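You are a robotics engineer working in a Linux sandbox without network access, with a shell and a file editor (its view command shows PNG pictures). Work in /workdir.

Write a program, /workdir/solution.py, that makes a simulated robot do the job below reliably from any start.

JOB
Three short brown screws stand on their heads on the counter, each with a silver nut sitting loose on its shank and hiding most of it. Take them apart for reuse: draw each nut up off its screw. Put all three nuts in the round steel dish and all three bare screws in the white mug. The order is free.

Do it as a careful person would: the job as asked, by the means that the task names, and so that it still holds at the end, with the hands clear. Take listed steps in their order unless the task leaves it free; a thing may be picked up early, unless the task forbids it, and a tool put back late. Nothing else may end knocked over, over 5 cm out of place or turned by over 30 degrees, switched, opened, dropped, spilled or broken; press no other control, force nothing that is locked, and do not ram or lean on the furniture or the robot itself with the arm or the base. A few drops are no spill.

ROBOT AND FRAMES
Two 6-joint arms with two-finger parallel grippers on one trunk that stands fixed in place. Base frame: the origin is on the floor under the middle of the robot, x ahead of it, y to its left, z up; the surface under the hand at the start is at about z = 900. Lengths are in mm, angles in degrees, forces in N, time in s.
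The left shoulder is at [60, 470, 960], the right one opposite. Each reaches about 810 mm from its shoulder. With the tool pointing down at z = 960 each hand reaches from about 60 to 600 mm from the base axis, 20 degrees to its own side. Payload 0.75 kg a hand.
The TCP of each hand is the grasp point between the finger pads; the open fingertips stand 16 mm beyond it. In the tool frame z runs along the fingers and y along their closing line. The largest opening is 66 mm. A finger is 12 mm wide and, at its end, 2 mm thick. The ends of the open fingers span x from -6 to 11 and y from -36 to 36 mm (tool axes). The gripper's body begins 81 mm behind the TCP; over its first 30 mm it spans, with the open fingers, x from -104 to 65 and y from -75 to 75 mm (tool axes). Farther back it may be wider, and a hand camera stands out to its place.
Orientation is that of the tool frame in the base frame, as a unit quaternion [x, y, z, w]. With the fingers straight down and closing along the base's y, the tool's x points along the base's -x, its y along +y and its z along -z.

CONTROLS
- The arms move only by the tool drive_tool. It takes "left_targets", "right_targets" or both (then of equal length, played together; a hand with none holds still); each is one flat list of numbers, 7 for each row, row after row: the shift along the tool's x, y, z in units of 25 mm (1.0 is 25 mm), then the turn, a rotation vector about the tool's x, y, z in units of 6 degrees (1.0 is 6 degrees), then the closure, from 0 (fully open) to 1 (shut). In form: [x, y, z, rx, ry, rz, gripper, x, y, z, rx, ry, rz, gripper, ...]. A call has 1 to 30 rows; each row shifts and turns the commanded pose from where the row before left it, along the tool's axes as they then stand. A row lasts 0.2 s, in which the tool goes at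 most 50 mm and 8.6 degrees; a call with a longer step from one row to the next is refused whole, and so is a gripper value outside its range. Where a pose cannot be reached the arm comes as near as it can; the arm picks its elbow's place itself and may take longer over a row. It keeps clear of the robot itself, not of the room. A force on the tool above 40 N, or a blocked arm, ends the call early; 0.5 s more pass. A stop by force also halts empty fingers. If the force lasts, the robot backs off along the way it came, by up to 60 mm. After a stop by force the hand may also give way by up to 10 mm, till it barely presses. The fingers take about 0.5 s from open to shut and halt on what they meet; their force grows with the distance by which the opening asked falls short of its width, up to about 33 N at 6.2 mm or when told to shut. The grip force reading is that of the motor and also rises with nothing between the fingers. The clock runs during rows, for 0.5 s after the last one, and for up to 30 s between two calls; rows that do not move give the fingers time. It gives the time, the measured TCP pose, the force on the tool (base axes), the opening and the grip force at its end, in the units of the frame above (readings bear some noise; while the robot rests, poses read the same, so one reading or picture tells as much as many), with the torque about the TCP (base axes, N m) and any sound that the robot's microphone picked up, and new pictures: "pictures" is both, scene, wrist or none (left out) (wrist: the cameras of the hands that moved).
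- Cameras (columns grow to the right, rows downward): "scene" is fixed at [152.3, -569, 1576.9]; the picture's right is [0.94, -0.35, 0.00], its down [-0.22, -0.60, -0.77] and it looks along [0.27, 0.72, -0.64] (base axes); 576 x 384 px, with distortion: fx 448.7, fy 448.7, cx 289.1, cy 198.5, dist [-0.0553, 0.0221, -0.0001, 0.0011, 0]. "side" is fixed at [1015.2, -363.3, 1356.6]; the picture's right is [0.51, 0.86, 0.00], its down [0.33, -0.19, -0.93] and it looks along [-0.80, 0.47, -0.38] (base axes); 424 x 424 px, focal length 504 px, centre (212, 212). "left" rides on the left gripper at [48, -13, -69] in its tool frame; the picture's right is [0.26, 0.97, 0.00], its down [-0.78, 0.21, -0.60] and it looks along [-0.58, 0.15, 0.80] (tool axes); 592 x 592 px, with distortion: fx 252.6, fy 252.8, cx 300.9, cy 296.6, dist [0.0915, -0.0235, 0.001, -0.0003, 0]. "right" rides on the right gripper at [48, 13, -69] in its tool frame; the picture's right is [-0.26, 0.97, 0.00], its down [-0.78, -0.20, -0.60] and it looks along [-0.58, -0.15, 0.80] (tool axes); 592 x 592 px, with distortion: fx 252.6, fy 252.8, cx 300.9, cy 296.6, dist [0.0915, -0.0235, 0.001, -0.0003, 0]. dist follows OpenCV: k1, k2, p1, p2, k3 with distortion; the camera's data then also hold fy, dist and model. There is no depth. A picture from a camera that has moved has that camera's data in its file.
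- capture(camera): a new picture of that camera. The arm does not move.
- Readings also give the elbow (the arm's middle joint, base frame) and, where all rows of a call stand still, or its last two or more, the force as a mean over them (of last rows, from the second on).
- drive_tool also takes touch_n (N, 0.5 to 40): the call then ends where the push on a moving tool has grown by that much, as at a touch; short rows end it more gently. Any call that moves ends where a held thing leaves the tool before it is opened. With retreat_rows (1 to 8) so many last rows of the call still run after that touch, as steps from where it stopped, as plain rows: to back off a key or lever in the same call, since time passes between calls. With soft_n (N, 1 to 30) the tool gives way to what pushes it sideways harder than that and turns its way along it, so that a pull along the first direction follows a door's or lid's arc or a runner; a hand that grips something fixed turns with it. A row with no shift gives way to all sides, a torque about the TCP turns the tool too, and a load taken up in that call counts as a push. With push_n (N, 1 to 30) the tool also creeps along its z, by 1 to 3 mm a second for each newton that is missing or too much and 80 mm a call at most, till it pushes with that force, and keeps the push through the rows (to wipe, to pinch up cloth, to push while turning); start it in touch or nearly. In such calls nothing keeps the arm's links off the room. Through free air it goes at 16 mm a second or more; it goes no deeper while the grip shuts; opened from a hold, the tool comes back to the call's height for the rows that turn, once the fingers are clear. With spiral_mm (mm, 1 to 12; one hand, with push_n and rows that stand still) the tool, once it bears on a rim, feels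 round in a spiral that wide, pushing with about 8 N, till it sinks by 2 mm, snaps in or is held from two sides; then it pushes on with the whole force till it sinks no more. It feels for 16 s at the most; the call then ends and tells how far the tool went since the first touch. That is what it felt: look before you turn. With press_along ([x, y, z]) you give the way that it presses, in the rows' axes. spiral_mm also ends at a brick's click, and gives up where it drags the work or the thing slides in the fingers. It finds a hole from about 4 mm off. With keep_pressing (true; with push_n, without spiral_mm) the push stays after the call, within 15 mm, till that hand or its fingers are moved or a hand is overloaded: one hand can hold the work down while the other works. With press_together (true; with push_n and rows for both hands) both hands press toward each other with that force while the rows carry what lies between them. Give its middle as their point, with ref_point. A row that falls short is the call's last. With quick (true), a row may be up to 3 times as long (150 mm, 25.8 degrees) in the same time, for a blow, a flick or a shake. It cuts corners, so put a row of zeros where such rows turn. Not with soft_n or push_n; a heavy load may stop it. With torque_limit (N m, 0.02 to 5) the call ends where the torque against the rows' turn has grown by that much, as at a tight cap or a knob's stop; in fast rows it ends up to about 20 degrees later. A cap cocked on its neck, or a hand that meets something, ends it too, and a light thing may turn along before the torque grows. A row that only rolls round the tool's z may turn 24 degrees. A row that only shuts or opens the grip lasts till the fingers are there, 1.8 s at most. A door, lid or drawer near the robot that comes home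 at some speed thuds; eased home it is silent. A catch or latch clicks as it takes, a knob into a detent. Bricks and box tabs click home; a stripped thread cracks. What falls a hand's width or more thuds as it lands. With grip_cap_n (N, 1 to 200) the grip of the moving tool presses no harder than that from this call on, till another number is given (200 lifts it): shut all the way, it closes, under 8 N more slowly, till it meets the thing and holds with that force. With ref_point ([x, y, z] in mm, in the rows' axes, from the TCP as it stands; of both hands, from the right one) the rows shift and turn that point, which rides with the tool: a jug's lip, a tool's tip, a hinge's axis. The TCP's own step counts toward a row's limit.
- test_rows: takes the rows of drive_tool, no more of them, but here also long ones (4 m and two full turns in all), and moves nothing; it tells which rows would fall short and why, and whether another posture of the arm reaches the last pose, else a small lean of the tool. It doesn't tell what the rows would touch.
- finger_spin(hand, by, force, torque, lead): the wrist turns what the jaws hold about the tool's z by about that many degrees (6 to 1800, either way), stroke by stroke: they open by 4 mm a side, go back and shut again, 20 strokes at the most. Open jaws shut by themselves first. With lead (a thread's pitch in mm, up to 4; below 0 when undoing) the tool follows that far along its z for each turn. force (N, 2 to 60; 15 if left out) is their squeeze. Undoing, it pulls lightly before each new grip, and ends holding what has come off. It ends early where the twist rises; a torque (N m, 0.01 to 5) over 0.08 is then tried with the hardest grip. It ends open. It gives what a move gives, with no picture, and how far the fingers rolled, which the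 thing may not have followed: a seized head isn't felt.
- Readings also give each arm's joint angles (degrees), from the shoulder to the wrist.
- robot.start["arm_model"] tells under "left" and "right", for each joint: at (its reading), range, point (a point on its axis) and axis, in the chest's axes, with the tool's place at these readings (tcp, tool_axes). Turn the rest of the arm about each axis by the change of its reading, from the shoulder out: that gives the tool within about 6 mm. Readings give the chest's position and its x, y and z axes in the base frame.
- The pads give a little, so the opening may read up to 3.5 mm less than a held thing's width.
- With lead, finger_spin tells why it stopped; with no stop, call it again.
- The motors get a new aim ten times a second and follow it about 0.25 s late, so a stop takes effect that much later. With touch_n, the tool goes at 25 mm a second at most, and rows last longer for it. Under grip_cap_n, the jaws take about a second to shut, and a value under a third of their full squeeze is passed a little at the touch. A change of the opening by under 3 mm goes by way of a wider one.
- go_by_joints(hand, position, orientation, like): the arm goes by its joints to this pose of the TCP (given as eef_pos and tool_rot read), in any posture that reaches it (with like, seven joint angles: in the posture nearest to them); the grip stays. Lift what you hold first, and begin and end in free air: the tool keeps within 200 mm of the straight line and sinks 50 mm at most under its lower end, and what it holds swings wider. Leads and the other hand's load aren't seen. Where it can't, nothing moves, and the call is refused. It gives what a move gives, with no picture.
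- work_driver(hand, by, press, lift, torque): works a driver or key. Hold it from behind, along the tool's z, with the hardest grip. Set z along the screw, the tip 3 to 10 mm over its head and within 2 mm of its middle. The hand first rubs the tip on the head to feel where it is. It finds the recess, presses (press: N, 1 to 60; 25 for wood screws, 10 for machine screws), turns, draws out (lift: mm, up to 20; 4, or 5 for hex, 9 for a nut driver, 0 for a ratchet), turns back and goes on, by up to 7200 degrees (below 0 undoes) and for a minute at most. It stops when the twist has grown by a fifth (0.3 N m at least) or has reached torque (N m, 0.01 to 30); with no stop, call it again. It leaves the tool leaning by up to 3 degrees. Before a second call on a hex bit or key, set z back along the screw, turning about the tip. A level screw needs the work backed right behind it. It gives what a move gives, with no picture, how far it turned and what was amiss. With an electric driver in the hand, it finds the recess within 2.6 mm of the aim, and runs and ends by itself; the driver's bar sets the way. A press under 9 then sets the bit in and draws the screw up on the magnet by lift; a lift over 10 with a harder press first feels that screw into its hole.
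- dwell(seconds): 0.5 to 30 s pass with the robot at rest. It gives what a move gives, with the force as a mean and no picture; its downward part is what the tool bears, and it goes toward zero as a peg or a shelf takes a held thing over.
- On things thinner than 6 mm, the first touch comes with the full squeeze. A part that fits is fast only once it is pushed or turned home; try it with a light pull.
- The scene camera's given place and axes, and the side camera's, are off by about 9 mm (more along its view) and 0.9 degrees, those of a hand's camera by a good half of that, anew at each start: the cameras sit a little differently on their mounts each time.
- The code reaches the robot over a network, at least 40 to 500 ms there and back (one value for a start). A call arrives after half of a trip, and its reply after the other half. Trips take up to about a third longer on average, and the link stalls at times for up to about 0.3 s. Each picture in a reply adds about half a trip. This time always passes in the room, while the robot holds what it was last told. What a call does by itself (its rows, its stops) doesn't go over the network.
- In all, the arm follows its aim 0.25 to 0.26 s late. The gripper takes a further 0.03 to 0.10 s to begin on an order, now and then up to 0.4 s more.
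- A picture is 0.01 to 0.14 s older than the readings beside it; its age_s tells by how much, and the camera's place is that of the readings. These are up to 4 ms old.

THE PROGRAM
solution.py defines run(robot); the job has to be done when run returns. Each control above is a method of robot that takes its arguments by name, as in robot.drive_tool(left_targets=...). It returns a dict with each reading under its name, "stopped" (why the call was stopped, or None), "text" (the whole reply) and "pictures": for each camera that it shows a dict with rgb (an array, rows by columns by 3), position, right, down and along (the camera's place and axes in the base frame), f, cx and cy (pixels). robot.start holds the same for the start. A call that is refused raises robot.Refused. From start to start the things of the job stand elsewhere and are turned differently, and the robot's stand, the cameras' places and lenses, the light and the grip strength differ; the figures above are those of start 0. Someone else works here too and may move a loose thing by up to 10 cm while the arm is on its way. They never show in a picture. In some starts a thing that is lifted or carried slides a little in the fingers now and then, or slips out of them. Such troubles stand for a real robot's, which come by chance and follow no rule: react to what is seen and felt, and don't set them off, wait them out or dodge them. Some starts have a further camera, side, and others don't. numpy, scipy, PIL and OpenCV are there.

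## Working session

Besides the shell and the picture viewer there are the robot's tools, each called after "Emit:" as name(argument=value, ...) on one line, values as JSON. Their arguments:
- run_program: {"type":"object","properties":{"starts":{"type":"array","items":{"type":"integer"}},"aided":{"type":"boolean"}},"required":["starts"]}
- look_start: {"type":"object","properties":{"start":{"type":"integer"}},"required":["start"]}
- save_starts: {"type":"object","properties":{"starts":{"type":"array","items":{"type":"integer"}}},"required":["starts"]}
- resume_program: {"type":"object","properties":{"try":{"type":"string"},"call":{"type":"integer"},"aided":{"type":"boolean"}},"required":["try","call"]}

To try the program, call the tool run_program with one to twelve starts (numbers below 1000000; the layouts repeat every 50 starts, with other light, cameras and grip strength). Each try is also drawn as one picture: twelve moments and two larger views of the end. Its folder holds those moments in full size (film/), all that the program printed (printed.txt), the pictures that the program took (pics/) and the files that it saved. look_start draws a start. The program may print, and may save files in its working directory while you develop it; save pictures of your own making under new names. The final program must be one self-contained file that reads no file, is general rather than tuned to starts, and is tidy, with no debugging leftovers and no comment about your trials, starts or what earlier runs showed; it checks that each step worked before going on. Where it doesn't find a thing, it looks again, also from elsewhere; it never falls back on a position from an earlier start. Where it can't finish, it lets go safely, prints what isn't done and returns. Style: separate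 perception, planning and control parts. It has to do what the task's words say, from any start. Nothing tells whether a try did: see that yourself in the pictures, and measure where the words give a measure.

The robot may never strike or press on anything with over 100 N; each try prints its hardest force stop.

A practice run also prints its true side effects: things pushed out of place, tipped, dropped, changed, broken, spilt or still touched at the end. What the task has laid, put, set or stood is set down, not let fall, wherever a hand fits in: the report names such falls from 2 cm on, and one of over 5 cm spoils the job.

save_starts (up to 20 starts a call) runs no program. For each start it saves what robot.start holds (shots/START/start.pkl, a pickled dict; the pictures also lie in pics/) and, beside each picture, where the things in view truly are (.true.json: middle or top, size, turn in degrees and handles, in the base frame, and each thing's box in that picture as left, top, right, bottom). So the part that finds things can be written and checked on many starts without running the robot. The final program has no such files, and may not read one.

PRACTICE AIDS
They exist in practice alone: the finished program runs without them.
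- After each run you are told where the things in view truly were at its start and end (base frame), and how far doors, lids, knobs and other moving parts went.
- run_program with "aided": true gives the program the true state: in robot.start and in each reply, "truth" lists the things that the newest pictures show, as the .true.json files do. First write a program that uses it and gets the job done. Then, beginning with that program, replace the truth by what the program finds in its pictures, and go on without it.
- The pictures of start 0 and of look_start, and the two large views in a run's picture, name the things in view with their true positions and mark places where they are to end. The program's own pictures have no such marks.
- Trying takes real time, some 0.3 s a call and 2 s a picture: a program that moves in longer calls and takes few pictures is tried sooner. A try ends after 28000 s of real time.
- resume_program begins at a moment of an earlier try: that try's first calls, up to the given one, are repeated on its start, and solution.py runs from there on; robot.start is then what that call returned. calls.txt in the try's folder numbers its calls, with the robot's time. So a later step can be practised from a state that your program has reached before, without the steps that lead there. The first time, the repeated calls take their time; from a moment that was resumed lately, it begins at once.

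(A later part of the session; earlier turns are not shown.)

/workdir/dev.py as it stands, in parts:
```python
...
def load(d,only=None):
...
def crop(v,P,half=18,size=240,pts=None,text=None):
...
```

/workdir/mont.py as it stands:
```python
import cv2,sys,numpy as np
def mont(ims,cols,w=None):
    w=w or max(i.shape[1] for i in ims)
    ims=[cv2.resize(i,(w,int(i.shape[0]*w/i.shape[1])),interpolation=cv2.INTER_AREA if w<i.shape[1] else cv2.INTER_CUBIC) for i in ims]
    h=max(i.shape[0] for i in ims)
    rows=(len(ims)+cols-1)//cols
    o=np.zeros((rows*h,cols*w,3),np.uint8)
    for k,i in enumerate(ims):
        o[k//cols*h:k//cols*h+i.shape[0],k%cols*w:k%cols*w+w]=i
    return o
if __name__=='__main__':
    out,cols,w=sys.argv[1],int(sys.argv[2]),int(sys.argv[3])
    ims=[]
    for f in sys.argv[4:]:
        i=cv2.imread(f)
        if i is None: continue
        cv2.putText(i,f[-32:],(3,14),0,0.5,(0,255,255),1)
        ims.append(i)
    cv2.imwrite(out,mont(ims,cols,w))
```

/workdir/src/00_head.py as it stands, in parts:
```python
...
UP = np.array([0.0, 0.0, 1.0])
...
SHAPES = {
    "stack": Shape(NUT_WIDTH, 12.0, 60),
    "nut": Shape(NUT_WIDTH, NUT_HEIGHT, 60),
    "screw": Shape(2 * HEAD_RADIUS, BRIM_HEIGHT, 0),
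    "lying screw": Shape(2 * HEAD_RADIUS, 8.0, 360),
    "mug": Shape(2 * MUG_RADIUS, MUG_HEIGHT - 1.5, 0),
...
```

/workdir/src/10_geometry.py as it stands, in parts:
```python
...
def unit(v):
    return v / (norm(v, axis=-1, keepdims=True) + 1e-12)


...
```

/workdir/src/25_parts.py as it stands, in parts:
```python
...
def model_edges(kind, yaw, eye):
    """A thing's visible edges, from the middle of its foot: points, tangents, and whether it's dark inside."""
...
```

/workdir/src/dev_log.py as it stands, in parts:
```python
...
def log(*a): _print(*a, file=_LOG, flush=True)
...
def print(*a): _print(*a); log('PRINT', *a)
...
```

```bash
cd /workdir; ls runs/009_start0 runs/009_start0/film | head -40; grep -v '   move' runs/009_start0/log.txt | cut -c1-230 | sed -n 1,150p
```

```text
runs/009_start0:
calls.txt
film
film.png
log.pkl
log.txt
pics
printed.txt
solution.py

runs/009_start0/film:
00_0s.png
01_27s.png
02_54s.png
03_73s.png
04_98s.png
05_128s.png
06_165s.png
07_209s.png
08_259s.png
09_308s.png
10_390s.png
11_467s.png
   view 0 left
   view 1 right
> survey .
   grip r t 14.0 (66.0,) 66.0 0.1 [ 331.1 -330.5 1128.1]  
   view 2 right
   view 3 right
   view 4 right
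   view 5 right
  = add . S(mug [404.9 -84.7 898.1] 0.76) None -> T([405.6 -84.2 899.9] n1) cpu 0.0 [ 0.    0.    0.    0.    0.    0.   -0.   -0.1  -0.07 -0.07 -0.09 -0.  ]
   grip l t 28.7 (66.0,) 66.0 0.1 [ 317.4  382.3 1146.8]  
   view 6 left
   view 7 left
  = add . S(dish [521.8  95.6 884.3] 0.43) None -> T([528.7  88.6 899.8] n1) cpu 0.0 [ 0.   -0.38 -0.37  0.25 -1.06  0.37 -0.   -0.1  -0.07 -0.07 -0.09 -0.  ]
   view 8 left
  = add . S(dish [516.1  90.9 909.1] 0.61) T([514.6  87.  899.9] n2) -> T([514.6  87.  899.9] n2) cpu 0.0 [-0.01 -0.11 -0.15  1.03 -1.17 -0.79 -0.   -0.1  -0.07 -0.07 -0.09 -0.  ]
   view 9 left
  = add . S(dish [513.2  94.1 900.9] 0.63) T([513.8  85.3 900. ] n3) -> T([513.8  85.3 900. ] n3) cpu 0.0 [-0.01 -0.04 -0.18  1.22 -1.49 -1.75 -0.   -0.1  -0.07 -0.07 -0.09 -0.  ]
SCENE [Part(kind='stack', place=array([ 483.26, -223.22,  900.  ]), yaw=None, setbacks=0), Part(kind='stack', place=array([457.16, 208.12, 900.  ]), yaw=None, setbacks=0), Part(kind='stack', place=array([ 351.36, -212.  ,  900.  ]
> put_away . Part(kind='stack', place=array([ 351.36, -212.  ,  900.  ]), yaw=None, setbacks=0)
  = plan_storing . . . -> None cpu 0.1
  = plan_storing . . . -> Pose([522.8 100.9 909.6] yaw -40 tilt 10 cost 10) cpu 0.1
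> inspect . right Part(kind='stack', place=array([ 351.36, -212.  ,  900.  ]), yaw=None, setbacks=0)
   grip r t 54.1 (66.0,) 66.0 0.1 [ 314.9 -383.3 1145.4]  
   view 10 right
      fit 10 stack near [ 356. -210.  900.] -> [ 357.9 -207.7  895.1] score 0.73 yaw 4
      fit 10 nut near [ 356. -210.  900.] -> [ 358.2 -207.5  899.7] score 0.77 yaw 4
      fit 10 screw near [ 356. -210.  900.] -> [ 357.  -208.4  905.2] score 0.45 yaw 0
      fit 10 lying screw near [ 356. -210.  900.] -> [ 355.1 -215.   886.3] score 0.43 yaw 65
  = identify . . Part(kind='stack', place=array([ 351.36, -212.  ,  900.  ]), yaw=None, setbacks=0) . . -> S(stack [ 357.9 -207.7  895.1] 0.73) cpu 0.5
  = add . S(stack [ 357.9 -207.7  895.1] 0.73) -> T([ 355.6 -207.5  899.6] n1) cpu 0.0 [-0.01 -0.04 -0.18  1.22 -1.49 -1.75  0.   -0.23 -0.18  0.22  0.27  0.  ]
> pick . right Part(kind='stack', place=array([ 355.56, -207.5 ,  899.59]), yaw=None, setbacks=0)
  = grasp_for . right Part(kind='stack', place=array([ 355.56, -207.5 ,  899.59]), yaw=None, setbacks=0) -> Pose([ 355.6 -207.5  908.5] yaw 42 tilt 12 cost 37) cpu 0.3
   grip r t 66.2 (32,) 32.0 0.0 [ 339.  -223.3 1015. ]  
   view 11 right
      fit 11 stack near [ 355.6 -207.5  899.6] -> [ 357.7 -207.3  902. ] score 0.65 yaw 3
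  = add . S(stack [ 357.7 -207.3  902. ] 0.65) T([ 361.3 -207.1  900. ] n2) -> T([ 361.3 -207.1  900. ] n2) cpu 0.0 [-0.01 -0.04 -0.18  1.22 -1.49 -1.75  0.   -0.1   0.12 -0.33 -0.82  0.33]
  = grasp_for . right Part(kind='stack', place=array([ 361.35, -207.07,  900.01]), yaw=np.float64(3.0), setbacks=0) -> Pose([ 361.3 -207.1  908.2] yaw 33 tilt 0 cost 1) cpu 0.0
   view 12 right
      fit 12 stack near [ 361.3 -207.1  900. ] -> [ 362.3 -205.9  900.3] score 0.69 yaw 2
  = add . S(stack [ 362.3 -205.9  900.3] 0.69) T([ 365.6 -202.8  899.9] n3) -> T([ 365.6 -202.8  899.9] n3) cpu 0.0 [-0.01 -0.04 -0.18  1.22 -1.49 -1.75 -0.02  0.04 -0.03 -0.22 -1.75  0.24]
  = grasp_for . right Part(kind='stack', place=array([ 365.56, -202.76,  899.92]), yaw=np.float64(2.0), setbacks=0) -> Pose([ 365.6 -202.8  908.1] yaw 32 tilt 0 cost 1) cpu 0.0
   view 13 right
      fit 13 stack near [ 365.6 -202.8  899.9] -> [ 365.6 -202.5  899.3] score 0.65 yaw 0
  = add . S(stack [ 365.6 -202.5  899.3] 0.65) T([ 365.2 -202.4  899.9] n4) -> T([ 365.2 -202.4  899.9] n4) cpu 0.0 [-0.01 -0.04 -0.18  1.22 -1.49 -1.75 -0.02  0.   -0.02 -0.1  -1.73  0.23]
> seize . right Part(kind='stack', place=array([ 365.22, -202.4 ,  899.86]), yaw=np.float64(0.0), setbacks=0) .
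   view 14 right
      fit 14 stack near [ 365.2 -202.4  899.9] -> [ 365.7 -202.3  899.6] score 0.66 yaw 4
   grip r t 77.1 (0,) 15.3 33.1 [ 364.2 -202.5  907.8]  
> draw_nut . right Part(kind='stack', place=array([ 365.73, -202.31,  899.61]), yaw=np.float64(0.0), setbacks=0)
   view 15 right
      fit 15 screw near [ 365.7 -202.3  900. ] -> [ 365.1 -202.1  899.3] score 0.60 yaw 0
> deliver . right
  = plan_storing . . . -> None cpu 0.1
  = plan_storing . . . -> Pose([522.8 100.9 909.6] yaw -40 tilt 10 cost 10) cpu 0.1
  = plan_relay . . . . -> Pose([350.   48.  904.6] yaw 41 tilt 10 cost 22) cpu 3.1
   view 16 right
> set_down . right Pose([350.   48.  904.6] yaw 41 tilt 10 cost 22)
   grip r t 99.2 (32,) 32.2 0.0 [350.2  48.1 909.6]  
> put_away . Part(kind='nut', place=array([351.51,  49.32, 900.  ]), yaw=np.float64(10.775779241907316), setbacks=0)
  = plan_storing . . . -> Pose([522.8 100.9 909.6] yaw -40 tilt 10 cost 10) cpu 0.1
  = plan_storing . . . -> None cpu 0.1
  = plan_storing . . . -> Pose([522.8 100.9 909.6] yaw -40 tilt 10 cost 10) cpu 0.1
> inspect . left Part(kind='nut', place=array([351.51,  49.32, 900.  ]), yaw=np.float64(10.775779241907316), setbacks=0)
   grip l t 102.2 (66.0,) 66.0 0.0 [ 315.7  385.2 1149.4]  
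   view 17 left
  = add . S(mug [413.3 -74.6 899.9] 0.61) T([412.3 -75.7 900.1] n2) -> T([412.3 -75.7 900.1] n2) cpu 0.0 [ 0.05 -0.04 -0.19  1.36 -1.56 -1.82 -0.01  0.01 -0.03 -0.08 -1.78  0.15]
  = add . S(dish [509.5  84.2 902.6] 0.46) T([509.5  82.7 900. ] n4) -> T([509.5  82.7 900. ] n4) cpu 0.0 [-0.07 -0.04 -0.18  1.79 -1.44 -1.98  0.03  0.   -0.01 -0.03 -1.71  0.17]
      fit 17 nut near [346.  50. 900.] -> [346.   46.2 895.9] score 0.64 yaw 9
  = identify . . Part(kind='nut', place=array([351.51,  49.32, 900.  ]), yaw=np.float64(10.775779241907316), setbacks=0) . . -> S(nut [346.   46.2 895.9] 0.64) cpu 0.1
  = add . S(nut [346.   46.2 895.9] 0.64) -> T([344.8  47.4 899.6] n1) cpu 0.0 [-0.08 -0.11 -0.22  1.88 -1.2  -1.92  0.07 -0.   -0.01  0.   -1.72  0.11]
> pick . left Part(kind='nut', place=array([344.81,  47.4 , 899.56]), yaw=np.float64(10.775779241907316), setbacks=0)
  = grasp_for . left Part(kind='nut', place=array([344.81,  47.4 , 899.56]), yaw=None, setbacks=0) -> Pose([344.8  47.4 902.3] yaw -56 tilt 12 cost 37) cpu 0.2
   grip l t 118.9 (32,) 32.0 0.0 [ 331.5   67.7 1007.7]  
   view 18 left
      fit 18 nut near [344.8  47.4 899.6] -> [344.4  46.8 898.8] score 0.68 yaw 9
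  = add . S(nut [344.4  46.8 898.8] 0.68) T([343.8  47.1 899.4] n2) -> T([343.8  47.1 899.4] n2) cpu 0.0 [-0.11 -0.14 -0.22  2.04 -1.11 -1.87  0.09 -0.01 -0.01  0.02 -1.7   0.11]
  = grasp_for . left Part(kind='nut', place=array([343.83,  47.08, 899.41]), yaw=np.float64(9.0), setbacks=0) -> Pose([343.8  47.1 901.4] yaw -81 tilt 0 cost 3) cpu 0.0
   view 19 left
      fit 19 nut near [343.8  47.1 899.4] -> [343.6  47.1 900. ] score 0.64 yaw 10
  = add . S(nut [343.6  47.1 900. ] 0.64) T([343.8  46.8 899.5] n3) -> T([343.8  46.8 899.5] n3) cpu 0.0 [-0.12 -0.12 -0.23  2.07 -1.15 -1.89  0.08 -0.01 -0.01  0.01 -1.69  0.14]
  = grasp_for . left Part(kind='nut', place=array([343.81,  46.8 , 899.52]), yaw=np.float64(10.0), setbacks=0) -> Pose([343.8  46.8 901.5] yaw -80 tilt 0 cost 3) cpu 0.0
   view 20 left
      fit 20 nut near [343.8  46.8 899.5] -> [343.6  46.9 899.5] score 0.61 yaw 10
  = add . S(nut [343.6  46.9 899.5] 0.61) T([343.3  47.1 899.6] n4) -> T([343.3  47.1 899.6] n4) cpu 0.0 [-0.13 -0.13 -0.24  2.12 -1.04 -1.86  0.1  -0.01 -0.01  0.03 -1.69  0.1 ]
> seize . left Part(kind='nut', place=array([343.34,  47.13, 899.62]), yaw=np.float64(10.0), setbacks=0) .
   view 21 left
      fit 21 nut near [343.3  47.1 899.6] -> [343.4  47.7 900.6] score 0.58 yaw 9
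   view 22 left
      fit 22 nut near [343.4  47.7 900.6] -> [343.3  47.4 899.8] score 0.56 yaw 7
   view 23 left
      fit 23 nut near [343.3  47.4 899.8] -> [343.1  47.1 899.8] score 0.55 yaw 13
   grip l t 133.0 (0,) 15.3 32.9 [343.9  46.2 901.4]  
> deliver . left
  = plan_storing . . . -> Pose([507.1  83.6 909.3] yaw -41 tilt 10 cost 10) cpu 0.1
  = plan_storing . . . -> Pose([507.1  83.6 909.3] yaw -41 tilt 10 cost 10) cpu 0.1
   view 24 left
  = add . S(dish [505.   81.8 898.4] 0.49) T([505.9  81.9 899.6] n5) -> T([505.9  81.9 899.6] n5) cpu 0.0 [-0.22 -0.15 -0.23  2.35 -1.12 -2.19  0.1  -0.02  0.    0.03 -1.63  0.19]
> store . left dish Pose([507.1  83.6 909.3] yaw -41 tilt 10 cost 10)
  = plan_storing . . . -> Pose([505.9  81.9 909. ] yaw -41 tilt 10 cost 10) cpu 0.1
   grip l t 149.2 (22,) 22.4 0.0 [507.7  80.9 916.1]  
   view 25 left
> put_away . Part(kind='screw', place=array([ 365.73, -202.31,  900.  ]), yaw=None, setbacks=0)
  = plan_storing . . . -> Pose([415.4 -69.3 931.3] yaw 48 tilt 10 cost 4) cpu 0.2
> inspect . right Part(kind='screw', place=array([ 365.73, -202.31,  900.  ]), yaw=None, setbacks=0)
   grip r t 152.7 (66.0,) 66.0 0.1 [ 316.1 -386.  1151.2]  
   view 26 right
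      fit 26 screw near [ 362. -202.  900.] -> [ 363.4 -201.7  897.8] score 0.71 yaw 0
      fit 26 lying screw near [ 362. -202.  900.] -> [ 358.5 -207.5  884.2] score 0.46 yaw 49
  = identify . . Part(kind='screw', place=array([ 365.73, -202.31,  900.  ]), yaw=None, setbacks=0) . . -> S(screw [ 363.4 -201.7  897.8] 0.71) cpu 0.2
  = add . S(screw [ 363.4 -201.7  897.8] 0.71) -> T([ 363.2 -201.8  899.7] n1) cpu 0.0 [-0.22 -0.15 -0.23  2.36 -1.13 -2.19  0.1  -0.05 -0.02  0.05 -1.6   0.2 ]
> pick . right Part(kind='screw', place=array([ 363.22, -201.76,  899.68]), yaw=None, setbacks=0)
PRINT Setback with a screw: there's no room to take it.
> recover . right Part(kind='screw', place=array([ 363.22, -201.76,  899.68]), yaw=None, setbacks=1)
> put_away . Part(kind='screw', place=array([ 363.22, -201.76,  899.68]), yaw=None, setbacks=1)
  = plan_storing . . . -> Pose([415.3 -69.3 931.4] yaw 48 tilt 10 cost 4) cpu 0.2
> inspect . right Part(kind='screw', place=array([ 363.22, -201.76,  899.68]), yaw=None, setbacks=1)
   grip r t 165.5 (66.0,) 66.0 0.1 [ 379.7 -206.3 1011.3]  
   view 27 right
      fit 27 screw near [ 362. -204.  900.] -> [ 363.5 -201.4  897.3] score 0.71 yaw 0
      fit 27 lying screw near [ 362. -204.  900.] -> [ 358.5 -207.3  885.2] score 0.45 yaw 47
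  = identify . . Part(kind='screw', place=array([ 363.22, -201.76,  899.68]), yaw=None, setbacks=1) . . -> S(screw [ 363.5 -201.4  897.3] 0.71) cpu 0.2
  = add . S(screw [ 363.5 -201.4  897.3] 0.71) -> T([ 363.3 -201.5  899.6] n1) cpu 0.0 [-0.21 -0.15 -0.23  2.36 -1.13 -2.2   0.1  -0.07 -0.04  0.06 -1.57  0.21]
> pick . right Part(kind='screw', place=array([ 363.26, -201.54,  899.63]), yaw=None, setbacks=1)
PRINT Setback with a screw: there's no room to take it.
> recover . right Part(kind='screw', place=array([ 363.26, -201.54,  899.63]), yaw=None, setbacks=2)
> put_away . Part(kind='stack', place=array([457.16, 208.12, 900.  ]), yaw=None, setbacks=0)
  = plan_storing . . . -> Pose([478.1  97.8 908.4] yaw -41 tilt 5 cost 15) cpu 0.1
> inspect . left Part(kind='stack', place=array([457.16, 208.12, 900.  ]), yaw=None, setbacks=0)
   grip l t 169.9 (66.0,) 66.0 0.0 [ 317.   385.5 1148.8]  
   view 28 left
      fit 28 stack near [452. 206. 900.] -> [452.1 204.9 897.2] score 0.64 yaw 13
      fit 28 nut near [452. 206. 900.] -> [452.3 204.6 901.9] score 0.72 yaw 13
      fit 28 screw near [452. 206. 900.] -> [447.3 204.4 891.3] score 0.44 yaw 0
      fit 28 lying screw near [452. 206. 900.] -> [447.3 205.7 887.4] score 0.39 yaw 288
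  = identify . . Part(kind='stack', place=array([457.16, 208.12, 900.  ]), yaw=None, setbacks=0) . . -> S(stack [452.1 204.9 897.2] 0.64) cpu 0.4
  = add . S(stack [452.1 204.9 897.2] 0.64) -> T([451.8 205.1 899.6] n1) cpu 0.0 [-0.22 -0.17 -0.25  2.37 -1.09 -2.19  0.1  -0.08 -0.04  0.06 -1.57  0.2 ]
> pick . left Part(kind='stack', place=array([451.79, 205.11, 899.63]), yaw=None, setbacks=0)
  = grasp_for . left Part(kind='stack', place=array([451.79, 205.11, 899.63]), yaw=None, setbacks=0) -> Pose([451.8 205.1 908.6] yaw -34 tilt 12 cost 37) cpu 0.2
   grip l t 181.7 (32,) 32.0 0.1 [ 433.5  218.3 1016.4]  
   view 29 left
      fit 29 stack near [451.8 205.1 899.6] -> [452.5 204.7 899.5] score 0.69 yaw 1
  = add . S(stack [452.5 204.7 899.5] 0.69) T([452.  204.9 899.7] n2) -> T([452.  204.9 899.7] n2) cpu 0.0 [-0.21 -0.21 -0.15  2.38 -1.17 -2.17  0.1  -0.08 -0.04  0.06 -1.57  0.2 ]
  = grasp_for . left Part(kind='stack', place=array([452.05, 204.91, 899.72]), yaw=np.float64(1.0), setbacks=0) -> Pose([452.  204.9 907.9] yaw -29 tilt 0 cost 1) cpu 0.0
   view 30 left
      fit 30 stack near [452.  204.9 899.7] -> [452.1 205.  899.6] score 0.63 yaw 16
  = add . S(stack [452.1 205.  899.6] 0.63) T([452.1 205.  899.7] n3) -> T([452.1 205.  899.7] n3) cpu 0.0 [-0.21 -0.21 -0.15  2.36 -1.16 -2.17  0.1  -0.08 -0.04  0.06 -1.58  0.2 ]
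  = grasp_for . left Part(kind='stack', place=array([452.07, 205.02, 899.72]), yaw=np.float64(16.0), setbacks=0) -> Pose([452.1 205.  907.9] yaw -14 tilt 0 cost 2) cpu 0.0
   view 31 left
      fit 31 stack near [452.1 205.  899.7] -> [451.4 205.  901.7] score 0.66 yaw 0
  = add . S(stack [451.4 205.  901.7] 0.66) T([452.1 204.9 900.2] n4) -> T([452.1 204.9 900.2] n4) cpu 0.0 [-0.22 -0.17 -0.18  2.37 -1.19 -2.19  0.1  -0.07 -0.04  0.06 -1.57  0.22]
```

```bash
cd /workdir; grep -n -A7 -E '^> (set_down|store)' runs/009_start0/log.txt | cut -c1-200; grep -n -B28 -A3 "get hold" runs/009_start0/log.txt | cut -c1-200
```

```text
83:> set_down . right Pose([350.   48.  904.6] yaw 41 tilt 10 cost 22)
84-   move r t 96.0 [348.   46.3 919.4] err [1.6 0.5 1.4] F [-6.0, -12.7, 0.2] op 15.3  
85-   move r t 98.0 [350.   48.  904.6] err [-0.2 -1.2 -0.8] F [-0.5, -0.6, 4.8] op 15.3  
86-   grip r t 99.2 (32,) 32.2 0.0 [350.2  48.1 909.6]  
87-   move r t 100.9 [346.7  45.2 929.2] err [ -0.6  -1.1 -14.6] F [15.3, 29.0, 3.5] op 32.2  
88-> put_away . Part(kind='nut', place=array([351.51,  49.32, 900.  ]), yaw=np.float64(10.775779241907316), setbacks=0)
89-  = plan_storing . . . -> Pose([522.8 100.9 909.6] yaw -40 tilt 10 cost 10) cpu 0.1
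90-  = plan_storing . . . -> None cpu 0.1
--
140:> store . left dish Pose([507.1  83.6 909.3] yaw -41 tilt 10 cost 10)
141-  = plan_storing . . . -> Pose([505.9  81.9 909. ] yaw -41 tilt 10 cost 10) cpu 0.1
142-   move l t 144.2 [500.5  86.6 949.4] err [-0.3 -0.4 -0.9] F [-23.9, 20.8, -8.7] op 15.3  
143-   move l t 145.8 [504.3  83.3 920.8] err [-1.4  1.3 -0.4] F [4.5, -5.2, 6.5] op 15.3  
144-   move l t 147.6 [505.9  81.9 909. ] err [ 1.5 -0.6  8.9] F [1.6, -1.5, 12.1] op 15.3  
145-   grip l t 149.2 (22,) 22.4 0.0 [507.7  80.9 916.1]  
146-   move l t 151.1 [500.5  86.6 949.4] err [ -1.5   0.5 -14.3] F [0.0, 0.2, -9.3] op 22.4  
147-   view 25 left
--
294:> store . left dish Pose([478.3  97.6 907.3] yaw -41 tilt 5 cost 17)
295-  = plan_storing . . . -> Pose([478.2  97.4 907.4] yaw -41 tilt 5 cost 17) cpu 0.2
296-   move l t 250.0 [475.6  99.7 947.8] err [ 1.1 -1.6  0.1] F [3.8, -2.7, 7.0] op 16.8  
297-   move l t 251.7 [477.4  98.1 919.3] err [-1.5  0.6 -1.1] F [4.9, -4.5, 6.7] op 16.8  
298-   move l t 253.3 [478.2  97.4 907.4] err [ 1.  -1.6  7.8] F [12.4, -11.8, 18.3] op 15.3  
299-   grip l t 254.4 (24,) 24.6 0.6 [479.1  95.3 914. ]  
300-   move l t 256.2 [475.6  99.7 947.8] err [-0.1  1.3 -8.8] F [-2.7, 0.9, -8.1] op 24.3  
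301-   view 49 left
--
381:> set_down . right Pose([350.   64.  904.5] yaw 41 tilt 15 cost 24)
382-   move r t 314.6 [347.1  61.4 918.9] err [ 0.8 -2.  -4.8] F [-13.5, -23.4, -4.7] op 15.2  
383-   move r t 316.3 [350.   64.  904.5] err [0.2 1.5 2.1] F [0.2, 2.9, 5.5] op 15.2  
384-   grip r t 317.3 (32,) 32.2 0.1 [349.8  66.3 907.7]  
385-   move r t 319.0 [345.2  59.7 928.6] err [ 0.6  0.4 -8.4] F [14.2, 28.7, 2.2] op 32.2  
386-> put_away . Part(kind='nut', place=array([350.57,  66.98, 900.  ]), yaw=np.float64(11.56121827790409), setbacks=0)
387-  = plan_storing . . . -> Pose([522.3  54.2 910.7] yaw -41 tilt 20 cost 25) cpu 0.4
388-  = plan_storing . . . -> None cpu 0.1
--
441:> store . left dish Pose([537.1  51.2 910.2] yaw -41 tilt 25 cost 26)
442-  = plan_storing . . . -> Pose([537.4  51.  910.2] yaw -41 tilt 25 cost 26) cpu 0.5
443-   move l t 366.8 [523.2  63.3 950.5] err [ 0.7 -1.   4.6] F [-9.0, 9.7, -0.4] op 15.3  
444-   move l t 368.6 [533.5  54.3 921.1] err [-1.5  0.3 -1. ] F [-17.7, 15.2, -1.2] op 15.3  
445-   move l t 370.3 [537.4  51.  910.2] err [ 2.4 -3.1  8.3] F [-20.0, 18.1, 1.6] op 15.3  
446-   grip l t 371.3 (22,) 22.4 0.0 [540.1  48.8 915.9]  
447-   move l t 373.4 [523.2  63.3 950.5] err [ -4.4   3.4 -13.9] F [10.6, -9.9, -4.1] op 22.4  
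448-   view 68 left
216-   move l t 197.5 [452.6 204.5 905.2] err [0.9 0.2 3.5] F [2.1, -1.1, 5.6] op 32.0  
217-   view 34 left
218-      fit 34 stack near [452.6 204.5 898.5] -> [451.5 205.1 901.9] score 0.66 yaw -2
219-   move l t 199.1 [451.5 205.1 908.7] err [ 0.1  0.1 -1.4] F [13.4, -8.2, -2.7] op 32.0  
220-   view 35 left
221-      fit 35 stack near [451.5 205.1 901.9] -> [451.3 204.7 902. ] score 0.65 yaw -1
222-   move l t 200.7 [451.3 204.7 908.7] err [-0.4  0.2 -0.3] F [16.3, -11.3, -0.4] op 32.0  
223-   view 36 left
224-      fit 36 stack near [451.3 204.7 902. ] -> [451.1 204.8 901.9] score 0.66 yaw -1
225-   grip l t 202.1 (0,) 17.0 33.2 [450.5 205.  908.3]  
226-   grip l t 203.4 (32,) 32.0 0.1 [450.3 205.  908.4]  
227-   move l t 204.9 [450.3 205.  918.4] err [ 0.1  0.  -0.6] F [-1.6, 0.1, -8.6] op 32.0  
228-   view 37 left
229-      fit 37 stack near [451.1 204.8 901.9] -> [451.1 204.6 901.5] score 0.64 yaw 0
230-   move l t 206.9 [451.1 204.6 906.7] err [0.3 0.4 2.2] F [2.8, -2.3, 6.4] op 32.0  
231-   view 38 left
232-      fit 38 stack near [451.1 204.6 901.5] -> [451.5 204.6 901.1] score 0.64 yaw 0
233-   move l t 208.5 [451.5 204.6 906.3] err [ 0.2  0.1 -1.2] F [-1.8, 1.0, 4.8] op 32.0  
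234-   view 39 left
235-      fit 39 stack near [451.5 204.6 901.1] -> [451.3 204.6 901.5] score 0.66 yaw 0
236-   move l t 210.1 [451.3 204.6 906.8] err [0.  0.3 0.1] F [18.3, -12.7, 0.4] op 32.0  
237-   view 40 left
238-      fit 40 stack near [451.3 204.6 901.5] -> [451.6 204.5 901.2] score 0.65 yaw 1
239-   grip l t 211.5 (0,) 17.0 33.2 [450.7 205.1 907.2]  
240-   grip l t 213.1 (32,) 32.0 0.1 [450.5 204.9 907.6]  
241-   move l t 214.6 [450.5 204.9 917.6] err [-0.5  0.9 -0.8] F [-1.2, 0.6, -8.5] op 32.0  
242-   view 41 left
243-      fit 41 stack near [451.6 204.5 901.2] -> [451.4 204.6 901.6] score 0.64 yaw 1
244:PRINT Setback with a stack: the fingers don't get hold of it.
245-> recover . left Part(kind='stack', place=array([451.43, 204.58, 901.61]), yaw=np.float64(0.0), setbacks=1)
246-   move l t 217.6 [ 449.4  205.7 1015. ] err [-0.4 -0.2 -1.5] F [-15.9, 9.7, -8.4] op 32.0  
247-> put_away . Part(kind='stack', place=array([451.43, 204.58, 901.61]), yaw=np.float64(0.0), setbacks=1)
```

```bash
cd /workdir; python3 - <<'E'
import json,glob
f=sorted(glob.glob('shots/0/pics/*.true.json'))
print(f)
for x in f[:3]:
    d=json.load(open(x))
    print(x); 
    for t in (d if isinstance(d,list) else d.get('things',d)): print('  ',t)
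E
```

```text
['shots/0/pics/000_left.true.json', 'shots/0/pics/000_right.true.json', 'shots/0/pics/000_scene.true.json', 'shots/0/pics/000_side.true.json']
shots/0/pics/000_left.true.json
   {'name': 'nut', 'centre': [490.0, -210.0, 910.0], 'size': [19.0, 16.0, 8.0], 'yaw': -90.0, 'tilt': 0, 'foot_top_z': [906.0, 914.0]}
   {'name': 'steel parts dish', 'centre': [504.0, 87.0, 921.0], 'size': [150.0, 146.0, 42.0], 'yaw': -76.0, 'tilt': 0, 'foot_top_z': [900.0, 942.0], 'box': [-1, 202, 13, 212]}
   {'name': 'tube screw', 'centre': [490.0, -210.0, 911.0], 'size': [21.0, 21.0, 22.0], 'yaw': -90.0, 'tilt': 0, 'foot_top_z': [900.0, 922.0]}
   {'name': 'enamel mug', 'centre': [424.0, -82.0, 940.0], 'size': [118.0, 86.0, 80.0], 'yaw': -25.0, 'tilt': 0, 'foot_top_z': [900.0, 980.0], 'handles': [[475.0, -106.0, 951.0]]}
   {'name': 'nut', 'centre': [360.0, -200.0, 910.0], 'size': [19.0, 16.0, 8.0], 'yaw': -90.0, 'tilt': 0, 'foot_top_z': [906.0, 914.0]}
   {'name': 'tube screw', 'centre': [360.0, -200.0, 911.0], 'size': [21.0, 21.0, 22.0], 'yaw': -90.0, 'tilt': 0, 'foot_top_z': [900.0, 922.0]}
   {'name': 'nut', 'centre': [450.0, 210.0, 910.0], 'size': [19.0, 16.0, 8.0], 'yaw': -90.0, 'tilt': 0, 'foot_top_z': [906.0, 914.0]}
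   {'name': 'tube screw', 'centre': [450.0, 210.0, 911.0], 'size': [21.0, 21.0, 22.0], 'yaw': -90.0, 'tilt': 0, 'foot_top_z': [900.0, 922.0]}
shots/0/pics/000_right.true.json
   {'name': 'nut', 'centre': [490.0, -210.0, 910.0], 'size': [19.0, 16.0, 8.0], 'yaw': -90.0, 'tilt': 0, 'foot_top_z': [906.0, 914.0], 'box': [271, 313, 283, 323]}
   {'name': 'steel parts dish', 'centre': [504.0, 87.0, 921.0], 'size': [150.0, 146.0, 42.0], 'yaw': -76.0, 'tilt': 0, 'foot_top_z': [900.0, 942.0], 'box': [421, 286, 527, 331]}
   {'name': 'tube screw', 'centre': [490.0, -210.0, 911.0], 'size': [21.0, 21.0, 22.0], 'yaw': -90.0, 'tilt': 0, 'foot_top_z': [900.0, 922.0], 'box': [270, 311, 283, 323]}
   {'name': 'enamel mug', 'centre': [424.0, -82.0, 940.0], 'size': [118.0, 86.0, 80.0], 'yaw': -25.0, 'tilt': 0, 'foot_top_z': [900.0, 980.0], 'handles': [[475.0, -106.0, 951.0]], 'box': [318, 226, 397, 319]}
   {'name': 'nut', 'centre': [360.0, -200.0, 910.0], 'size': [19.0, 16.0, 8.0], 'yaw': -90.0, 'tilt': 0, 'foot_top_z': [906.0, 914.0], 'box': [245, 241, 259, 257]}
   {'name': 'tube screw', 'centre': [360.0, -200.0, 911.0], 'size': [21.0, 21.0, 22.0], 'yaw': -90.0, 'tilt': 0, 'foot_top_z': [900.0, 922.0], 'box': [244, 240, 260, 255]}
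   {'name': 'nut', 'centre': [450.0, 210.0, 910.0], 'size': [19.0, 16.0, 8.0], 'yaw': -90.0, 'tilt': 0, 'foot_top_z': [906.0, 914.0]}
   {'name': 'tube screw', 'centre': [450.0, 210.0, 911.0], 'size': [21.0, 21.0, 22.0], 'yaw': -90.0, 'tilt': 0, 'foot_top_z': [900.0, 922.0]}
shots/0/pics/000_scene.true.json
   {'name': 'nut', 'centre': [490.0, -210.0, 910.0], 'size': [19.0, 16.0, 8.0], 'yaw': -90.0, 'tilt': 0, 'foot_top_z': [906.0, 914.0], 'box': [396, 318, 408, 329]}
   {'name': 'steel parts dish', 'centre': [504.0, 87.0, 921.0], 'size': [150.0, 146.0, 42.0], 'yaw': -76.0, 'tilt': 0, 'foot_top_z': [900.0, 942.0], 'box': [304, 183, 373, 235]}
   {'name': 'tube screw', 'centre': [490.0, -210.0, 911.0], 'size': [21.0, 21.0, 22.0], 'yaw': -90.0, 'tilt': 0, 'foot_top_z': [900.0, 922.0], 'box': [396, 319, 408, 331]}
   {'name': 'enamel mug', 'centre': [424.0, -82.0, 940.0], 'size': [118.0, 86.0, 80.0], 'yaw': -25.0, 'tilt': 0, 'foot_top_z': [900.0, 980.0], 'handles': [[475.0, -106.0, 951.0]], 'box': [306, 238, 371, 300]}
   {'name': 'nut', 'centre': [360.0, -200.0, 910.0], 'size': [19.0, 16.0, 8.0], 'yaw': -90.0, 'tilt': 0, 'foot_top_z': [906.0, 914.0], 'box': [326, 337, 338, 349]}
   {'name': 'tube screw', 'centre': [360.0, -200.0, 911.0], 'size': [21.0, 21.0, 22.0], 'yaw': -90.0, 'tilt': 0, 'foot_top_z': [900.0, 922.0], 'box': [326, 338, 338, 351]}
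   {'name': 'nut', 'centre': [450.0, 210.0, 910.0], 'size': [19.0, 16.0, 8.0], 'yaw': -90.0, 'tilt': 0, 'foot_top_z': [906.0, 914.0], 'box': [290, 185, 298, 192]}
   {'name': 'tube screw', 'centre': [450.0, 210.0, 911.0], 'size': [21.0, 21.0, 22.0], 'yaw': -90.0, 'tilt': 0, 'foot_top_z': [900.0, 922.0], 'box': [290, 184, 298, 193]}
```

```bash
cd /workdir; cat > t15.py <<'E'
from dev import *
import sys
start,V,M=pickle.load(open(sys.argv[1]+'/log.pkl','rb'))
prev={}
for i,m in enumerate(M):
    if norm(m['err'])>4:
        for k in (i-1,i):
            m=M[k]
            print(k,m['side'][0],'err',m['err'],'\n   dq',m['goal']-m['q0'],'\n   qe',m['q']-m['goal'],'\n   l0',m['l0'],'b',m['b0'],'q',m['q'])
        print()
E
python3 t15.py runs/009_start0 | head -120
```

```text
5 r err [ 0.46 -1.16  0.05] 
   dq [-0.05 -0.11 -0.27  0.32  0.27  0.24] 
   qe [ 0.05 -0.19  0.2  -0.41 -0.24  0.19] 
   l0 [0. 0. 0. 0. 0. 0.] b [0.11 0.79 0.48 0.05 0.15 0.15] q [ 28.86 -11.09  85.45  -2.83 101.06  28.39]
6 r err [-1.07  2.63 -3.23] 
   dq [  3.87   3.72   0.36 -11.64 -22.31   4.26] 
   qe [ 0.42  0.46 -0.07 -0.01  0.39  0.42] 
   l0 [-0.11 -0.79 -0.48  0.05  0.15  0.15] b [0.11 0.79 0.48 0.05 0.15 0.15] q [ 33.15  -6.91  85.74 -14.48  79.15  33.06]

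8 r err [ 0.81  0.16 -2.26] 
   dq [ 2.74 -0.55 -3.6  21.31 20.07  7.52] 
   qe [ 0.09  0.65 -0.58 -0.36  0.58 -0.4 ] 
   l0 [ 0.11  0.79 -0.48 -0.05  0.15  0.15] b [0.11 0.79 0.48 0.05 0.15 0.15] q [ 54.93  21.21  43.76  -0.3  113.71  54.41]
9 r err [-4.15 -2.26  0.58] 
   dq [-33.82 -38.7   45.08  -2.55 -12.25 -34.11] 
   qe [-1.17 -1.16  0.91  1.33 -0.28 -0.23] 
   l0 [ 0.11 -0.79  0.48  0.05  0.15  0.15] b [0.11 0.79 0.48 0.05 0.15 0.15] q [ 19.94 -18.65  89.76  -1.52 101.18  20.07]

12 l err [ 0.65 -0.86  1.56] 
   dq [ 18.98  28.58 -37.66  -6.43  15.23  14.14] 
   qe [ 0.1  -0.09 -0.02 -0.25 -0.36  0.01] 
   l0 [ 0.14  0.78  0.42 -0.19 -0.08  0.13] b [0.14 0.78 0.42 0.19 0.08 0.13] q [ 51.99  21.67  47.96 -21.43  94.05  46.96]
13 l err [ 0.33 -1.94 -3.71] 
   dq [ 2.84 -1.01 -3.45 20.45 20.23  8.63] 
   qe [ 0.25  0.87 -0.63 -0.32  0.47  0.06] 
   l0 [ 0.14  0.78 -0.42 -0.19  0.08  0.13] b [0.14 0.78 0.42 0.19 0.08 0.13] q [ 55.09  21.54  43.88  -1.29 114.75  55.65]

13 l err [ 0.33 -1.94 -3.71] 
   dq [ 2.84 -1.01 -3.45 20.45 20.23  8.63] 
   qe [ 0.25  0.87 -0.63 -0.32  0.47  0.06] 
   l0 [ 0.14  0.78 -0.42 -0.19  0.08  0.13] b [0.14 0.78 0.42 0.19 0.08 0.13] q [ 55.09  21.54  43.88  -1.29 114.75  55.65]
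14 l err [-2.11  3.71  3.04] 
   dq [-33.99 -39.08  45.08  -2.84 -11.9  -33.61] 
   qe [-1.51 -0.73  0.04  1.22  0.16 -1.13] 
   l0 [ 0.14 -0.78  0.42  0.19  0.08  0.13] b [0.14 0.78 0.42 0.19 0.08 0.13] q [ 19.59 -18.28  89.01  -2.91 103.01  20.91]

27 r err [-0.17 -1.23 -0.83] 
   dq [-0.03  0.85  1.45  0.13 -1.94  0.01] 
   qe [-0.04  0.2  -0.27 -0.01  0.52 -0.04] 
   l0 [-0.11  0.79 -0.41  0.05 -0.09 -0.15] b [0.11 0.79 0.41 0.05 0.09 0.15] q [61.94 47.78 42.   -3.54 83.14 21.17]
28 r err [ -0.57  -1.07 -14.64] 
   dq [ 0.18 -4.05  4.01 -0.09 -1.94  0.31] 
   qe [-0.01  0.94  0.94  0.02 -0.77  0.01] 
   l0 [0. 0. 0. 0. 0. 0.] b [0.11 0.79 0.47 0.05 0.09 0.15] q [62.12 44.86 45.49 -3.5  81.45 21.37]

29 r err [ 0.65 -0.35  2.05] 
   dq [ 0.71 -7.94 -4.37 -0.16  8.34  0.17] 
   qe [-0.1  -0.07 -0.25  0.06  0.15 -0.12] 
   l0 [ 0.11 -0.79  0.47 -0.04 -0.09  0.15] b [0.11 0.79 0.47 0.05 0.09 0.15] q [62.74 36.85 40.87 -3.59 89.95 21.42]
30 r err [-1.8  -6.    2.69] 
   dq [-41.6  -54.44  47.93   0.78  13.15  -1.35] 
   qe [-2.72 -1.37  0.73  2.18 -0.66 -2.11] 
   l0 [ 0.11 -0.79 -0.47 -0.05  0.09  0.15] b [0.11 0.79 0.47 0.05 0.09 0.15] q [ 18.41 -18.96  89.53  -0.63 102.44  17.95]

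30 r err [-1.8  -6.    2.69] 
   dq [-41.6  -54.44  47.93   0.78  13.15  -1.35] 
   qe [-2.72 -1.37  0.73  2.18 -0.66 -2.11] 
   l0 [ 0.11 -0.79 -0.47 -0.05  0.09  0.15] b [0.11 0.79 0.47 0.05 0.09 0.15] q [ 18.41 -18.96  89.53  -0.63 102.44  17.95]
31 l err [ 3.66 -0.62 -7.29] 
   dq [ 34.73  50.58 -40.24   1.61  -6.02 -20.32] 
   qe [-0.04  1.28 -0.81 -0.59  0.24 -0.15] 
   l0 [0. 0. 0. 0. 0. 0.] b [0.14 0.78 0.42 0.19 0.08 0.13] q [54.02 33.   48.22 -1.73 97.26  0.34]

31 l err [ 3.66 -0.62 -7.29] 
   dq [ 34.73  50.58 -40.24   1.61  -6.02 -20.32] 
   qe [-0.04  1.28 -0.81 -0.59  0.24 -0.15] 
   l0 [0. 0. 0. 0. 0. 0.] b [0.14 0.78 0.42 0.19 0.08 0.13] q [54.02 33.   48.22 -1.73 97.26  0.34]
32 l err [-0.5   0.89 -5.89] 
   dq [  2.09 -16.02  25.42  -0.16 -18.31   1.54] 
   qe [ 0.09  0.8  -0.23 -0.22  0.71  0.02] 
   l0 [ 0.14  0.78 -0.42  0.19  0.08 -0.13] b [0.14 0.78 0.42 0.19 0.08 0.13] q [56.2  17.78 73.4  -2.1  79.66  1.9 ]

43 l err [-1.37  1.29 -0.37] 
   dq [-0.06  1.13  3.22  0.05 -4.41 -0.32] 
   qe [-0.1  -0.23  0.46  0.25  0.09 -0.39] 
   l0 [ 0.14  0.94 -0.38 -0.14 -0.11  0.15] b [0.14 0.94 0.38 0.14 0.11 0.15] q [41.16 45.17 44.21 -2.11 82.5   1.76]
44 l err [ 1.45 -0.58  8.92] 
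   dq [ 0.1   0.93  0.51 -0.25 -1.76  0.39] 
   qe [-0.07 -0.42 -0.85  0.07  0.54 -0.26] 
   l0 [-0.12  0.94  0.29  0.09 -0.11 -0.07] b [0.12 0.94 0.29 0.09 0.11 0.07] q [41.19 45.68 43.87 -2.29 81.28  1.89]

44 l err [ 1.45 -0.58  8.92] 
   dq [ 0.1   0.93  0.51 -0.25 -1.76  0.39] 
   qe [-0.07 -0.42 -0.85  0.07  0.54 -0.26] 
   l0 [-0.12  0.94  0.29  0.09 -0.11 -0.07] b [0.12 0.94 0.29 0.09 0.11 0.07] q [41.19 45.68 43.87 -2.29 81.28  1.89]
45 l err [ -1.5    0.55 -14.27] 
   dq [ 0.07 -1.35 -3.98 -0.09  6.31  0.24] 
   qe [0.02 1.3  0.16 0.09 0.15 0.31] 
   l0 [0. 0. 0. 0. 0. 0.] b [0.13 0.94 0.29 0.1  0.11 0.12] q [41.28 45.5  40.67 -2.27 87.    2.46]

46 l err [-0.28 -0.18  2.22] 
   dq [-0.01 -8.78  1.3   0.01  1.48 -0.01] 
   qe [ 0.05  0.23 -0.86 -0.05  0.69  0.05] 
   l0 [ 0.09 -0.94 -0.29 -0.1   0.11  0.12] b [0.13 0.94 0.29 0.1  0.11 0.12] q [41.32 36.95 41.11 -2.31 89.18  2.5 ]
47 l err [-2.07  5.62  3.65] 
   dq [-20.   -54.38  47.91  -2.95  13.31  19.98] 
   qe [-1.8  -1.82  1.    1.12 -1.14 -1.7 ] 
   l0 [ 0.05 -0.94 -0.29 -0.05  0.11  0.08] b [0.13 0.94 0.29 0.1  0.11 0.12] q [ 19.51 -19.25  90.02  -4.14 101.34  20.78]

47 l err [-2.07  5.62  3.65] 
   dq [-20.   -54.38  47.91  -2.95  13.31  19.98] 
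   qe [-1.8  -1.82  1.    1.12 -1.14 -1.7 ] 
   l0 [ 0.05 -0.94 -0.29 -0.05  0.11  0.08] b [0.13 0.94 0.29 0.1  0.11 0.12] q [ 19.51 -19.25  90.02  -4.14 101.34  20.78]
48 r err [-0.57 -0.03 -8.64] 
   dq [ 20.96  31.    -9.85   0.72 -11.77 -20.01] 
   qe [ 0.06  1.02  0.25 -0.03  0.12 -0.11] 
   l0 [0. 0. 0. 0. 0. 0.] b [0.11 0.79 0.47 0.05 0.09 0.15] q [39.44 12.54 79.72 -0.06 90.83 -2.08]

50 r err [-0.79 -3.18  1.87] 
   dq [-18.7  -29.16   8.72  -2.78  12.39  21.9 ] 
   qe [-1.31 -0.94  0.51  0.98 -0.63 -0.87] 
   l0 [ 0.11 -0.79  0.47  0.   -0.09  0.15] b [0.11 0.79 0.47 0.05 0.09 0.15] q [ 19.7  -18.45  89.33  -1.99 102.3   19.23]
51 l err [ 0.7  -1.52 -8.26] 
   dq [ 12.74  47.56 -34.86   1.8   -3.26 -20.1 ] 
   qe [ 0.05  1.21 -0.4   0.13  0.25  0.09] 
   l0 [0. 0. 0. 0. 0. 0.] b [0.13 0.94 0.29 0.1  0.11 0.12] q [32.4  29.38 54.86 -2.23 98.38  0.98]

75 l err [ 0.07  0.21 -2.02] 
   dq [ -0.02  -0.15 -11.66  -0.    11.81   0.01] 
   qe [-0.   -0.15  0.62 -0.05 -0.57 -0.02] Traceback (most recent call last):
  File "/workdir/t15.py", line 9, in <module>
    print(k,m['side'][0],'err',m['err'],'\n   dq',m['goal']-m['q0'],'\n   qe',m['q']-m['goal'],'\n   l0',m['l0'],'b',m['b0'],'q',m['q'])
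    ~~~~~^^^^^^^^^^^^^^^^^^^^^^^^^^^^^^^^^^^^^^^^^^^^^^^^^^^^^^^^^^^^^^^^^^^^^^^^^^^^^^^^^^^^^^^^^^^^^^^^^^^^^^^^^^^^^^^^^^^^^^^^^^^^^^^
BrokenPipeError: [Errno 32] Broken pipe
```

```bash
cd /workdir; grep -n -E ' (9[4-9]|10[01])\.[0-9]' runs/009_start0/calls.txt | cut -c1-400 | head; head -5 runs/009_start0/calls.txt | cut -c1-300; python3 - <<'E'
import pickle
s,V,M=pickle.load(open('runs/009_start0/log.pkl','rb'))
print(s.keys()); print(s['text'])
E
grep -v '   move' runs/009_start5/log.txt | grep -E '^>|PRINT|plan_relay|SCENE' | cut -c1-200 | head -60
```

```text
49:49 96.0 s drive_tool
50:50 98.0 s drive_tool
51:51 99.2 s drive_tool
52:52 100.9 s drive_tool
1 2.5 s drive_tool
2 5.9 s drive_tool
3 8.0 s drive_tool
4 8.1 s capture
5 10.5 s drive_tool
dict_keys(['stopped', 'text', 't', 'left_eef_pos', 'left_tool_rot', 'left_contact_force', 'left_ft_torque', 'left_opening', 'left_grasp_force', 'left_joint angles', 'left_elbow', 'right_eef_pos', 'right_tool_rot', 'right_contact_force', 'right_ft_torque', 'right_opening', 'right_grasp_force', 'right_joint angles', 'right_elbow', 'chest position', 'chest axes', 'pictures', 'arm_model'])
t: 0.0
left_eef_pos: [300.4, 470.3, 1164.0]
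left_tool_rot: [0.0, 1.0, 0.0, -0.003]
left_contact_force: [-0.9, -0.6, -0.2]
left_ft_torque: [-0.03, -0.06, 0.02]
left_opening: 66.0
left_grasp_force: 0.0
left_joint angles: [-0.1, -18.9, 0.0, 89.3, 0.0, 110.1, -0.1]
left_elbow: [18.8, 470.0, 1262.9]
right_eef_pos: [265.7, -117.5, 1166.0]
right_tool_rot: [-0.001, 1.0, -0.005, -0.003]
right_contact_force: [0.1, 0.0, 0.9]
right_ft_torque: [0.03, 0.05, 0.03]
right_opening: 66.0
right_grasp_force: 0.0
right_joint angles: [59.8, 16.6, 0.0, 46.5, 0.0, 117.6, 59.6]
right_elbow: [132.0, -347.0, 1229.9]
chest position: [-0.0, 0.0, 960.0]
chest axes: [[1.0, -0.0002, 0.0], [0.0002, 1.0, 0.0], [0.0, 0.0, 1.0]]
> survey .
SCENE [Part(kind='stack', place=array([505.21, 249.83, 900.  ]), yaw=None, setbacks=0), Part(kind='stack', place=array([ 532.8, -174.4,  900. ]), yaw=None, setbacks=0), Part(kind='stack', place=array(
> put_away . Part(kind='stack', place=array([ 405.84, -164.2 ,  900.  ]), yaw=None, setbacks=0)
> inspect . right Part(kind='stack', place=array([ 405.84, -164.2 ,  900.  ]), yaw=None, setbacks=0)
> pick . right Part(kind='stack', place=array([ 407.71, -157.17,  899.66]), yaw=None, setbacks=0)
> seize . right Part(kind='stack', place=array([ 411.4 , -149.09,  899.26]), yaw=np.float64(0.0), setbacks=0) .
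> draw_nut . right Part(kind='stack', place=array([ 411.46, -149.19,  900.45]), yaw=np.float64(0.0), setbacks=0)
> deliver . right
  = plan_relay . . . . -> Pose([369.   64.  907.1] yaw 15 tilt 40 cost 138) cpu 7.4
> set_down . right Pose([369.   64.  907.1] yaw 15 tilt 40 cost 138)
> put_away . Part(kind='nut', place=array([371.73,  64.92, 900.  ]), yaw=np.float64(-14.752472447973162), setbacks=0)
> inspect . left Part(kind='nut', place=array([371.73,  64.92, 900.  ]), yaw=np.float64(-14.752472447973162), setbacks=0)
> pick . left Part(kind='nut', place=array([370.99,  60.42, 899.63]), yaw=np.float64(-14.752472447973162), setbacks=0)
PRINT Setback with a nut: there's no room to take it.
> recover . left Part(kind='nut', place=array([370.99,  60.42, 899.63]), yaw=np.float64(-14.752472447973162), setbacks=1)
> put_away . Part(kind='nut', place=array([370.99,  60.42, 899.63]), yaw=np.float64(-14.752472447973162), setbacks=1)
> inspect . left Part(kind='nut', place=array([370.99,  60.42, 899.63]), yaw=np.float64(-14.752472447973162), setbacks=1)
> pick . left Part(kind='nut', place=array([373.1 ,  61.18, 899.57]), yaw=np.float64(-14.752472447973162), setbacks=1)
PRINT Setback with a nut: there's no room to take it.
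> recover . left Part(kind='nut', place=array([373.1 ,  61.18, 899.57]), yaw=np.float64(-14.752472447973162), setbacks=2)
> put_away . Part(kind='screw', place=array([ 411.46, -149.19,  900.  ]), yaw=None, setbacks=0)
> inspect . right Part(kind='screw', place=array([ 411.46, -149.19,  900.  ]), yaw=None, setbacks=0)
> pick . right Part(kind='screw', place=array([ 410.63, -150.13,  899.1 ]), yaw=None, setbacks=0)
PRINT Setback with a screw: there's no room to take it.
> recover . right Part(kind='screw', place=array([ 410.63, -150.13,  899.1 ]), yaw=None, setbacks=1)
> put_away . Part(kind='screw', place=array([ 410.63, -150.13,  899.1 ]), yaw=None, setbacks=1)
> inspect . right Part(kind='screw', place=array([ 410.63, -150.13,  899.1 ]), yaw=None, setbacks=1)
> pick . right Part(kind='screw', place=array([ 410.51, -148.9 ,  899.94]), yaw=None, setbacks=1)
PRINT Setback with a screw: there's no room to take it.
> recover . right Part(kind='screw', place=array([ 410.51, -148.9 ,  899.94]), yaw=None, setbacks=2)
> put_away . Part(kind='stack', place=array([ 532.8, -174.4,  900. ]), yaw=None, setbacks=0)
> inspect . right Part(kind='stack', place=array([ 532.8, -174.4,  900. ]), yaw=None, setbacks=0)
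> pick . right Part(kind='stack', place=array([ 541.31, -156.32,  899.26]), yaw=None, setbacks=0)
> seize . right Part(kind='stack', place=array([ 542.35, -156.4 ,  899.99]), yaw=np.float64(0.0), setbacks=0) .
> draw_nut . right Part(kind='stack', place=array([ 540.22, -157.29,  904.73]), yaw=np.float64(0.0), setbacks=0)
> deliver . right
  = plan_relay . . . . -> None cpu 6.3
PRINT Setback with a stack: there's no way to the dish.
> recover . right Part(kind='stack', place=array([ 540.22, -157.29,  904.73]), yaw=np.float64(0.0), setbacks=1)
PRINT Stopped: TODO.
PRINT 0 of 3 nuts are in the dish. The job is not done.
PRINT 0 of 3 screws are in the mug. The job is not done.
```

```bash
cd /workdir; cat > fits.py <<'E'
from dev import *
import sys
d=sys.argv[1]; ns=eval(sys.argv[2])
start,V,M=load(d,ns)
ims=[]
for v in V:
    for kind,place,yaw,score,o,a in getattr(v,'fits',[]):
        if len(sys.argv)>3 and kind not in sys.argv[3].split(','): continue
        v.origin,v.axes=o,a
        pts=place+model_edges(kind,yaw,unit(o-place))[0]
        ims.append(crop(v,place+SHAPES[kind].height*UP,max(18,SHAPES[kind].width*.7),240,pts,'%d %s %.2f\nyaw %.0f z %.1f'%(v.n,kind,score,yaw,place[2])))
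n=min(6,len(ims))
while len(ims)%n: ims.append(ims[0]*0)
cv2.imwrite('v/fits.png',np.vstack([np.hstack(ims[i:i+n]) for i in range(0,len(ims),n)]))
E
python3 fits.py runs/009_start0 'range(28,34)' stack
```

```text
(no output)
```

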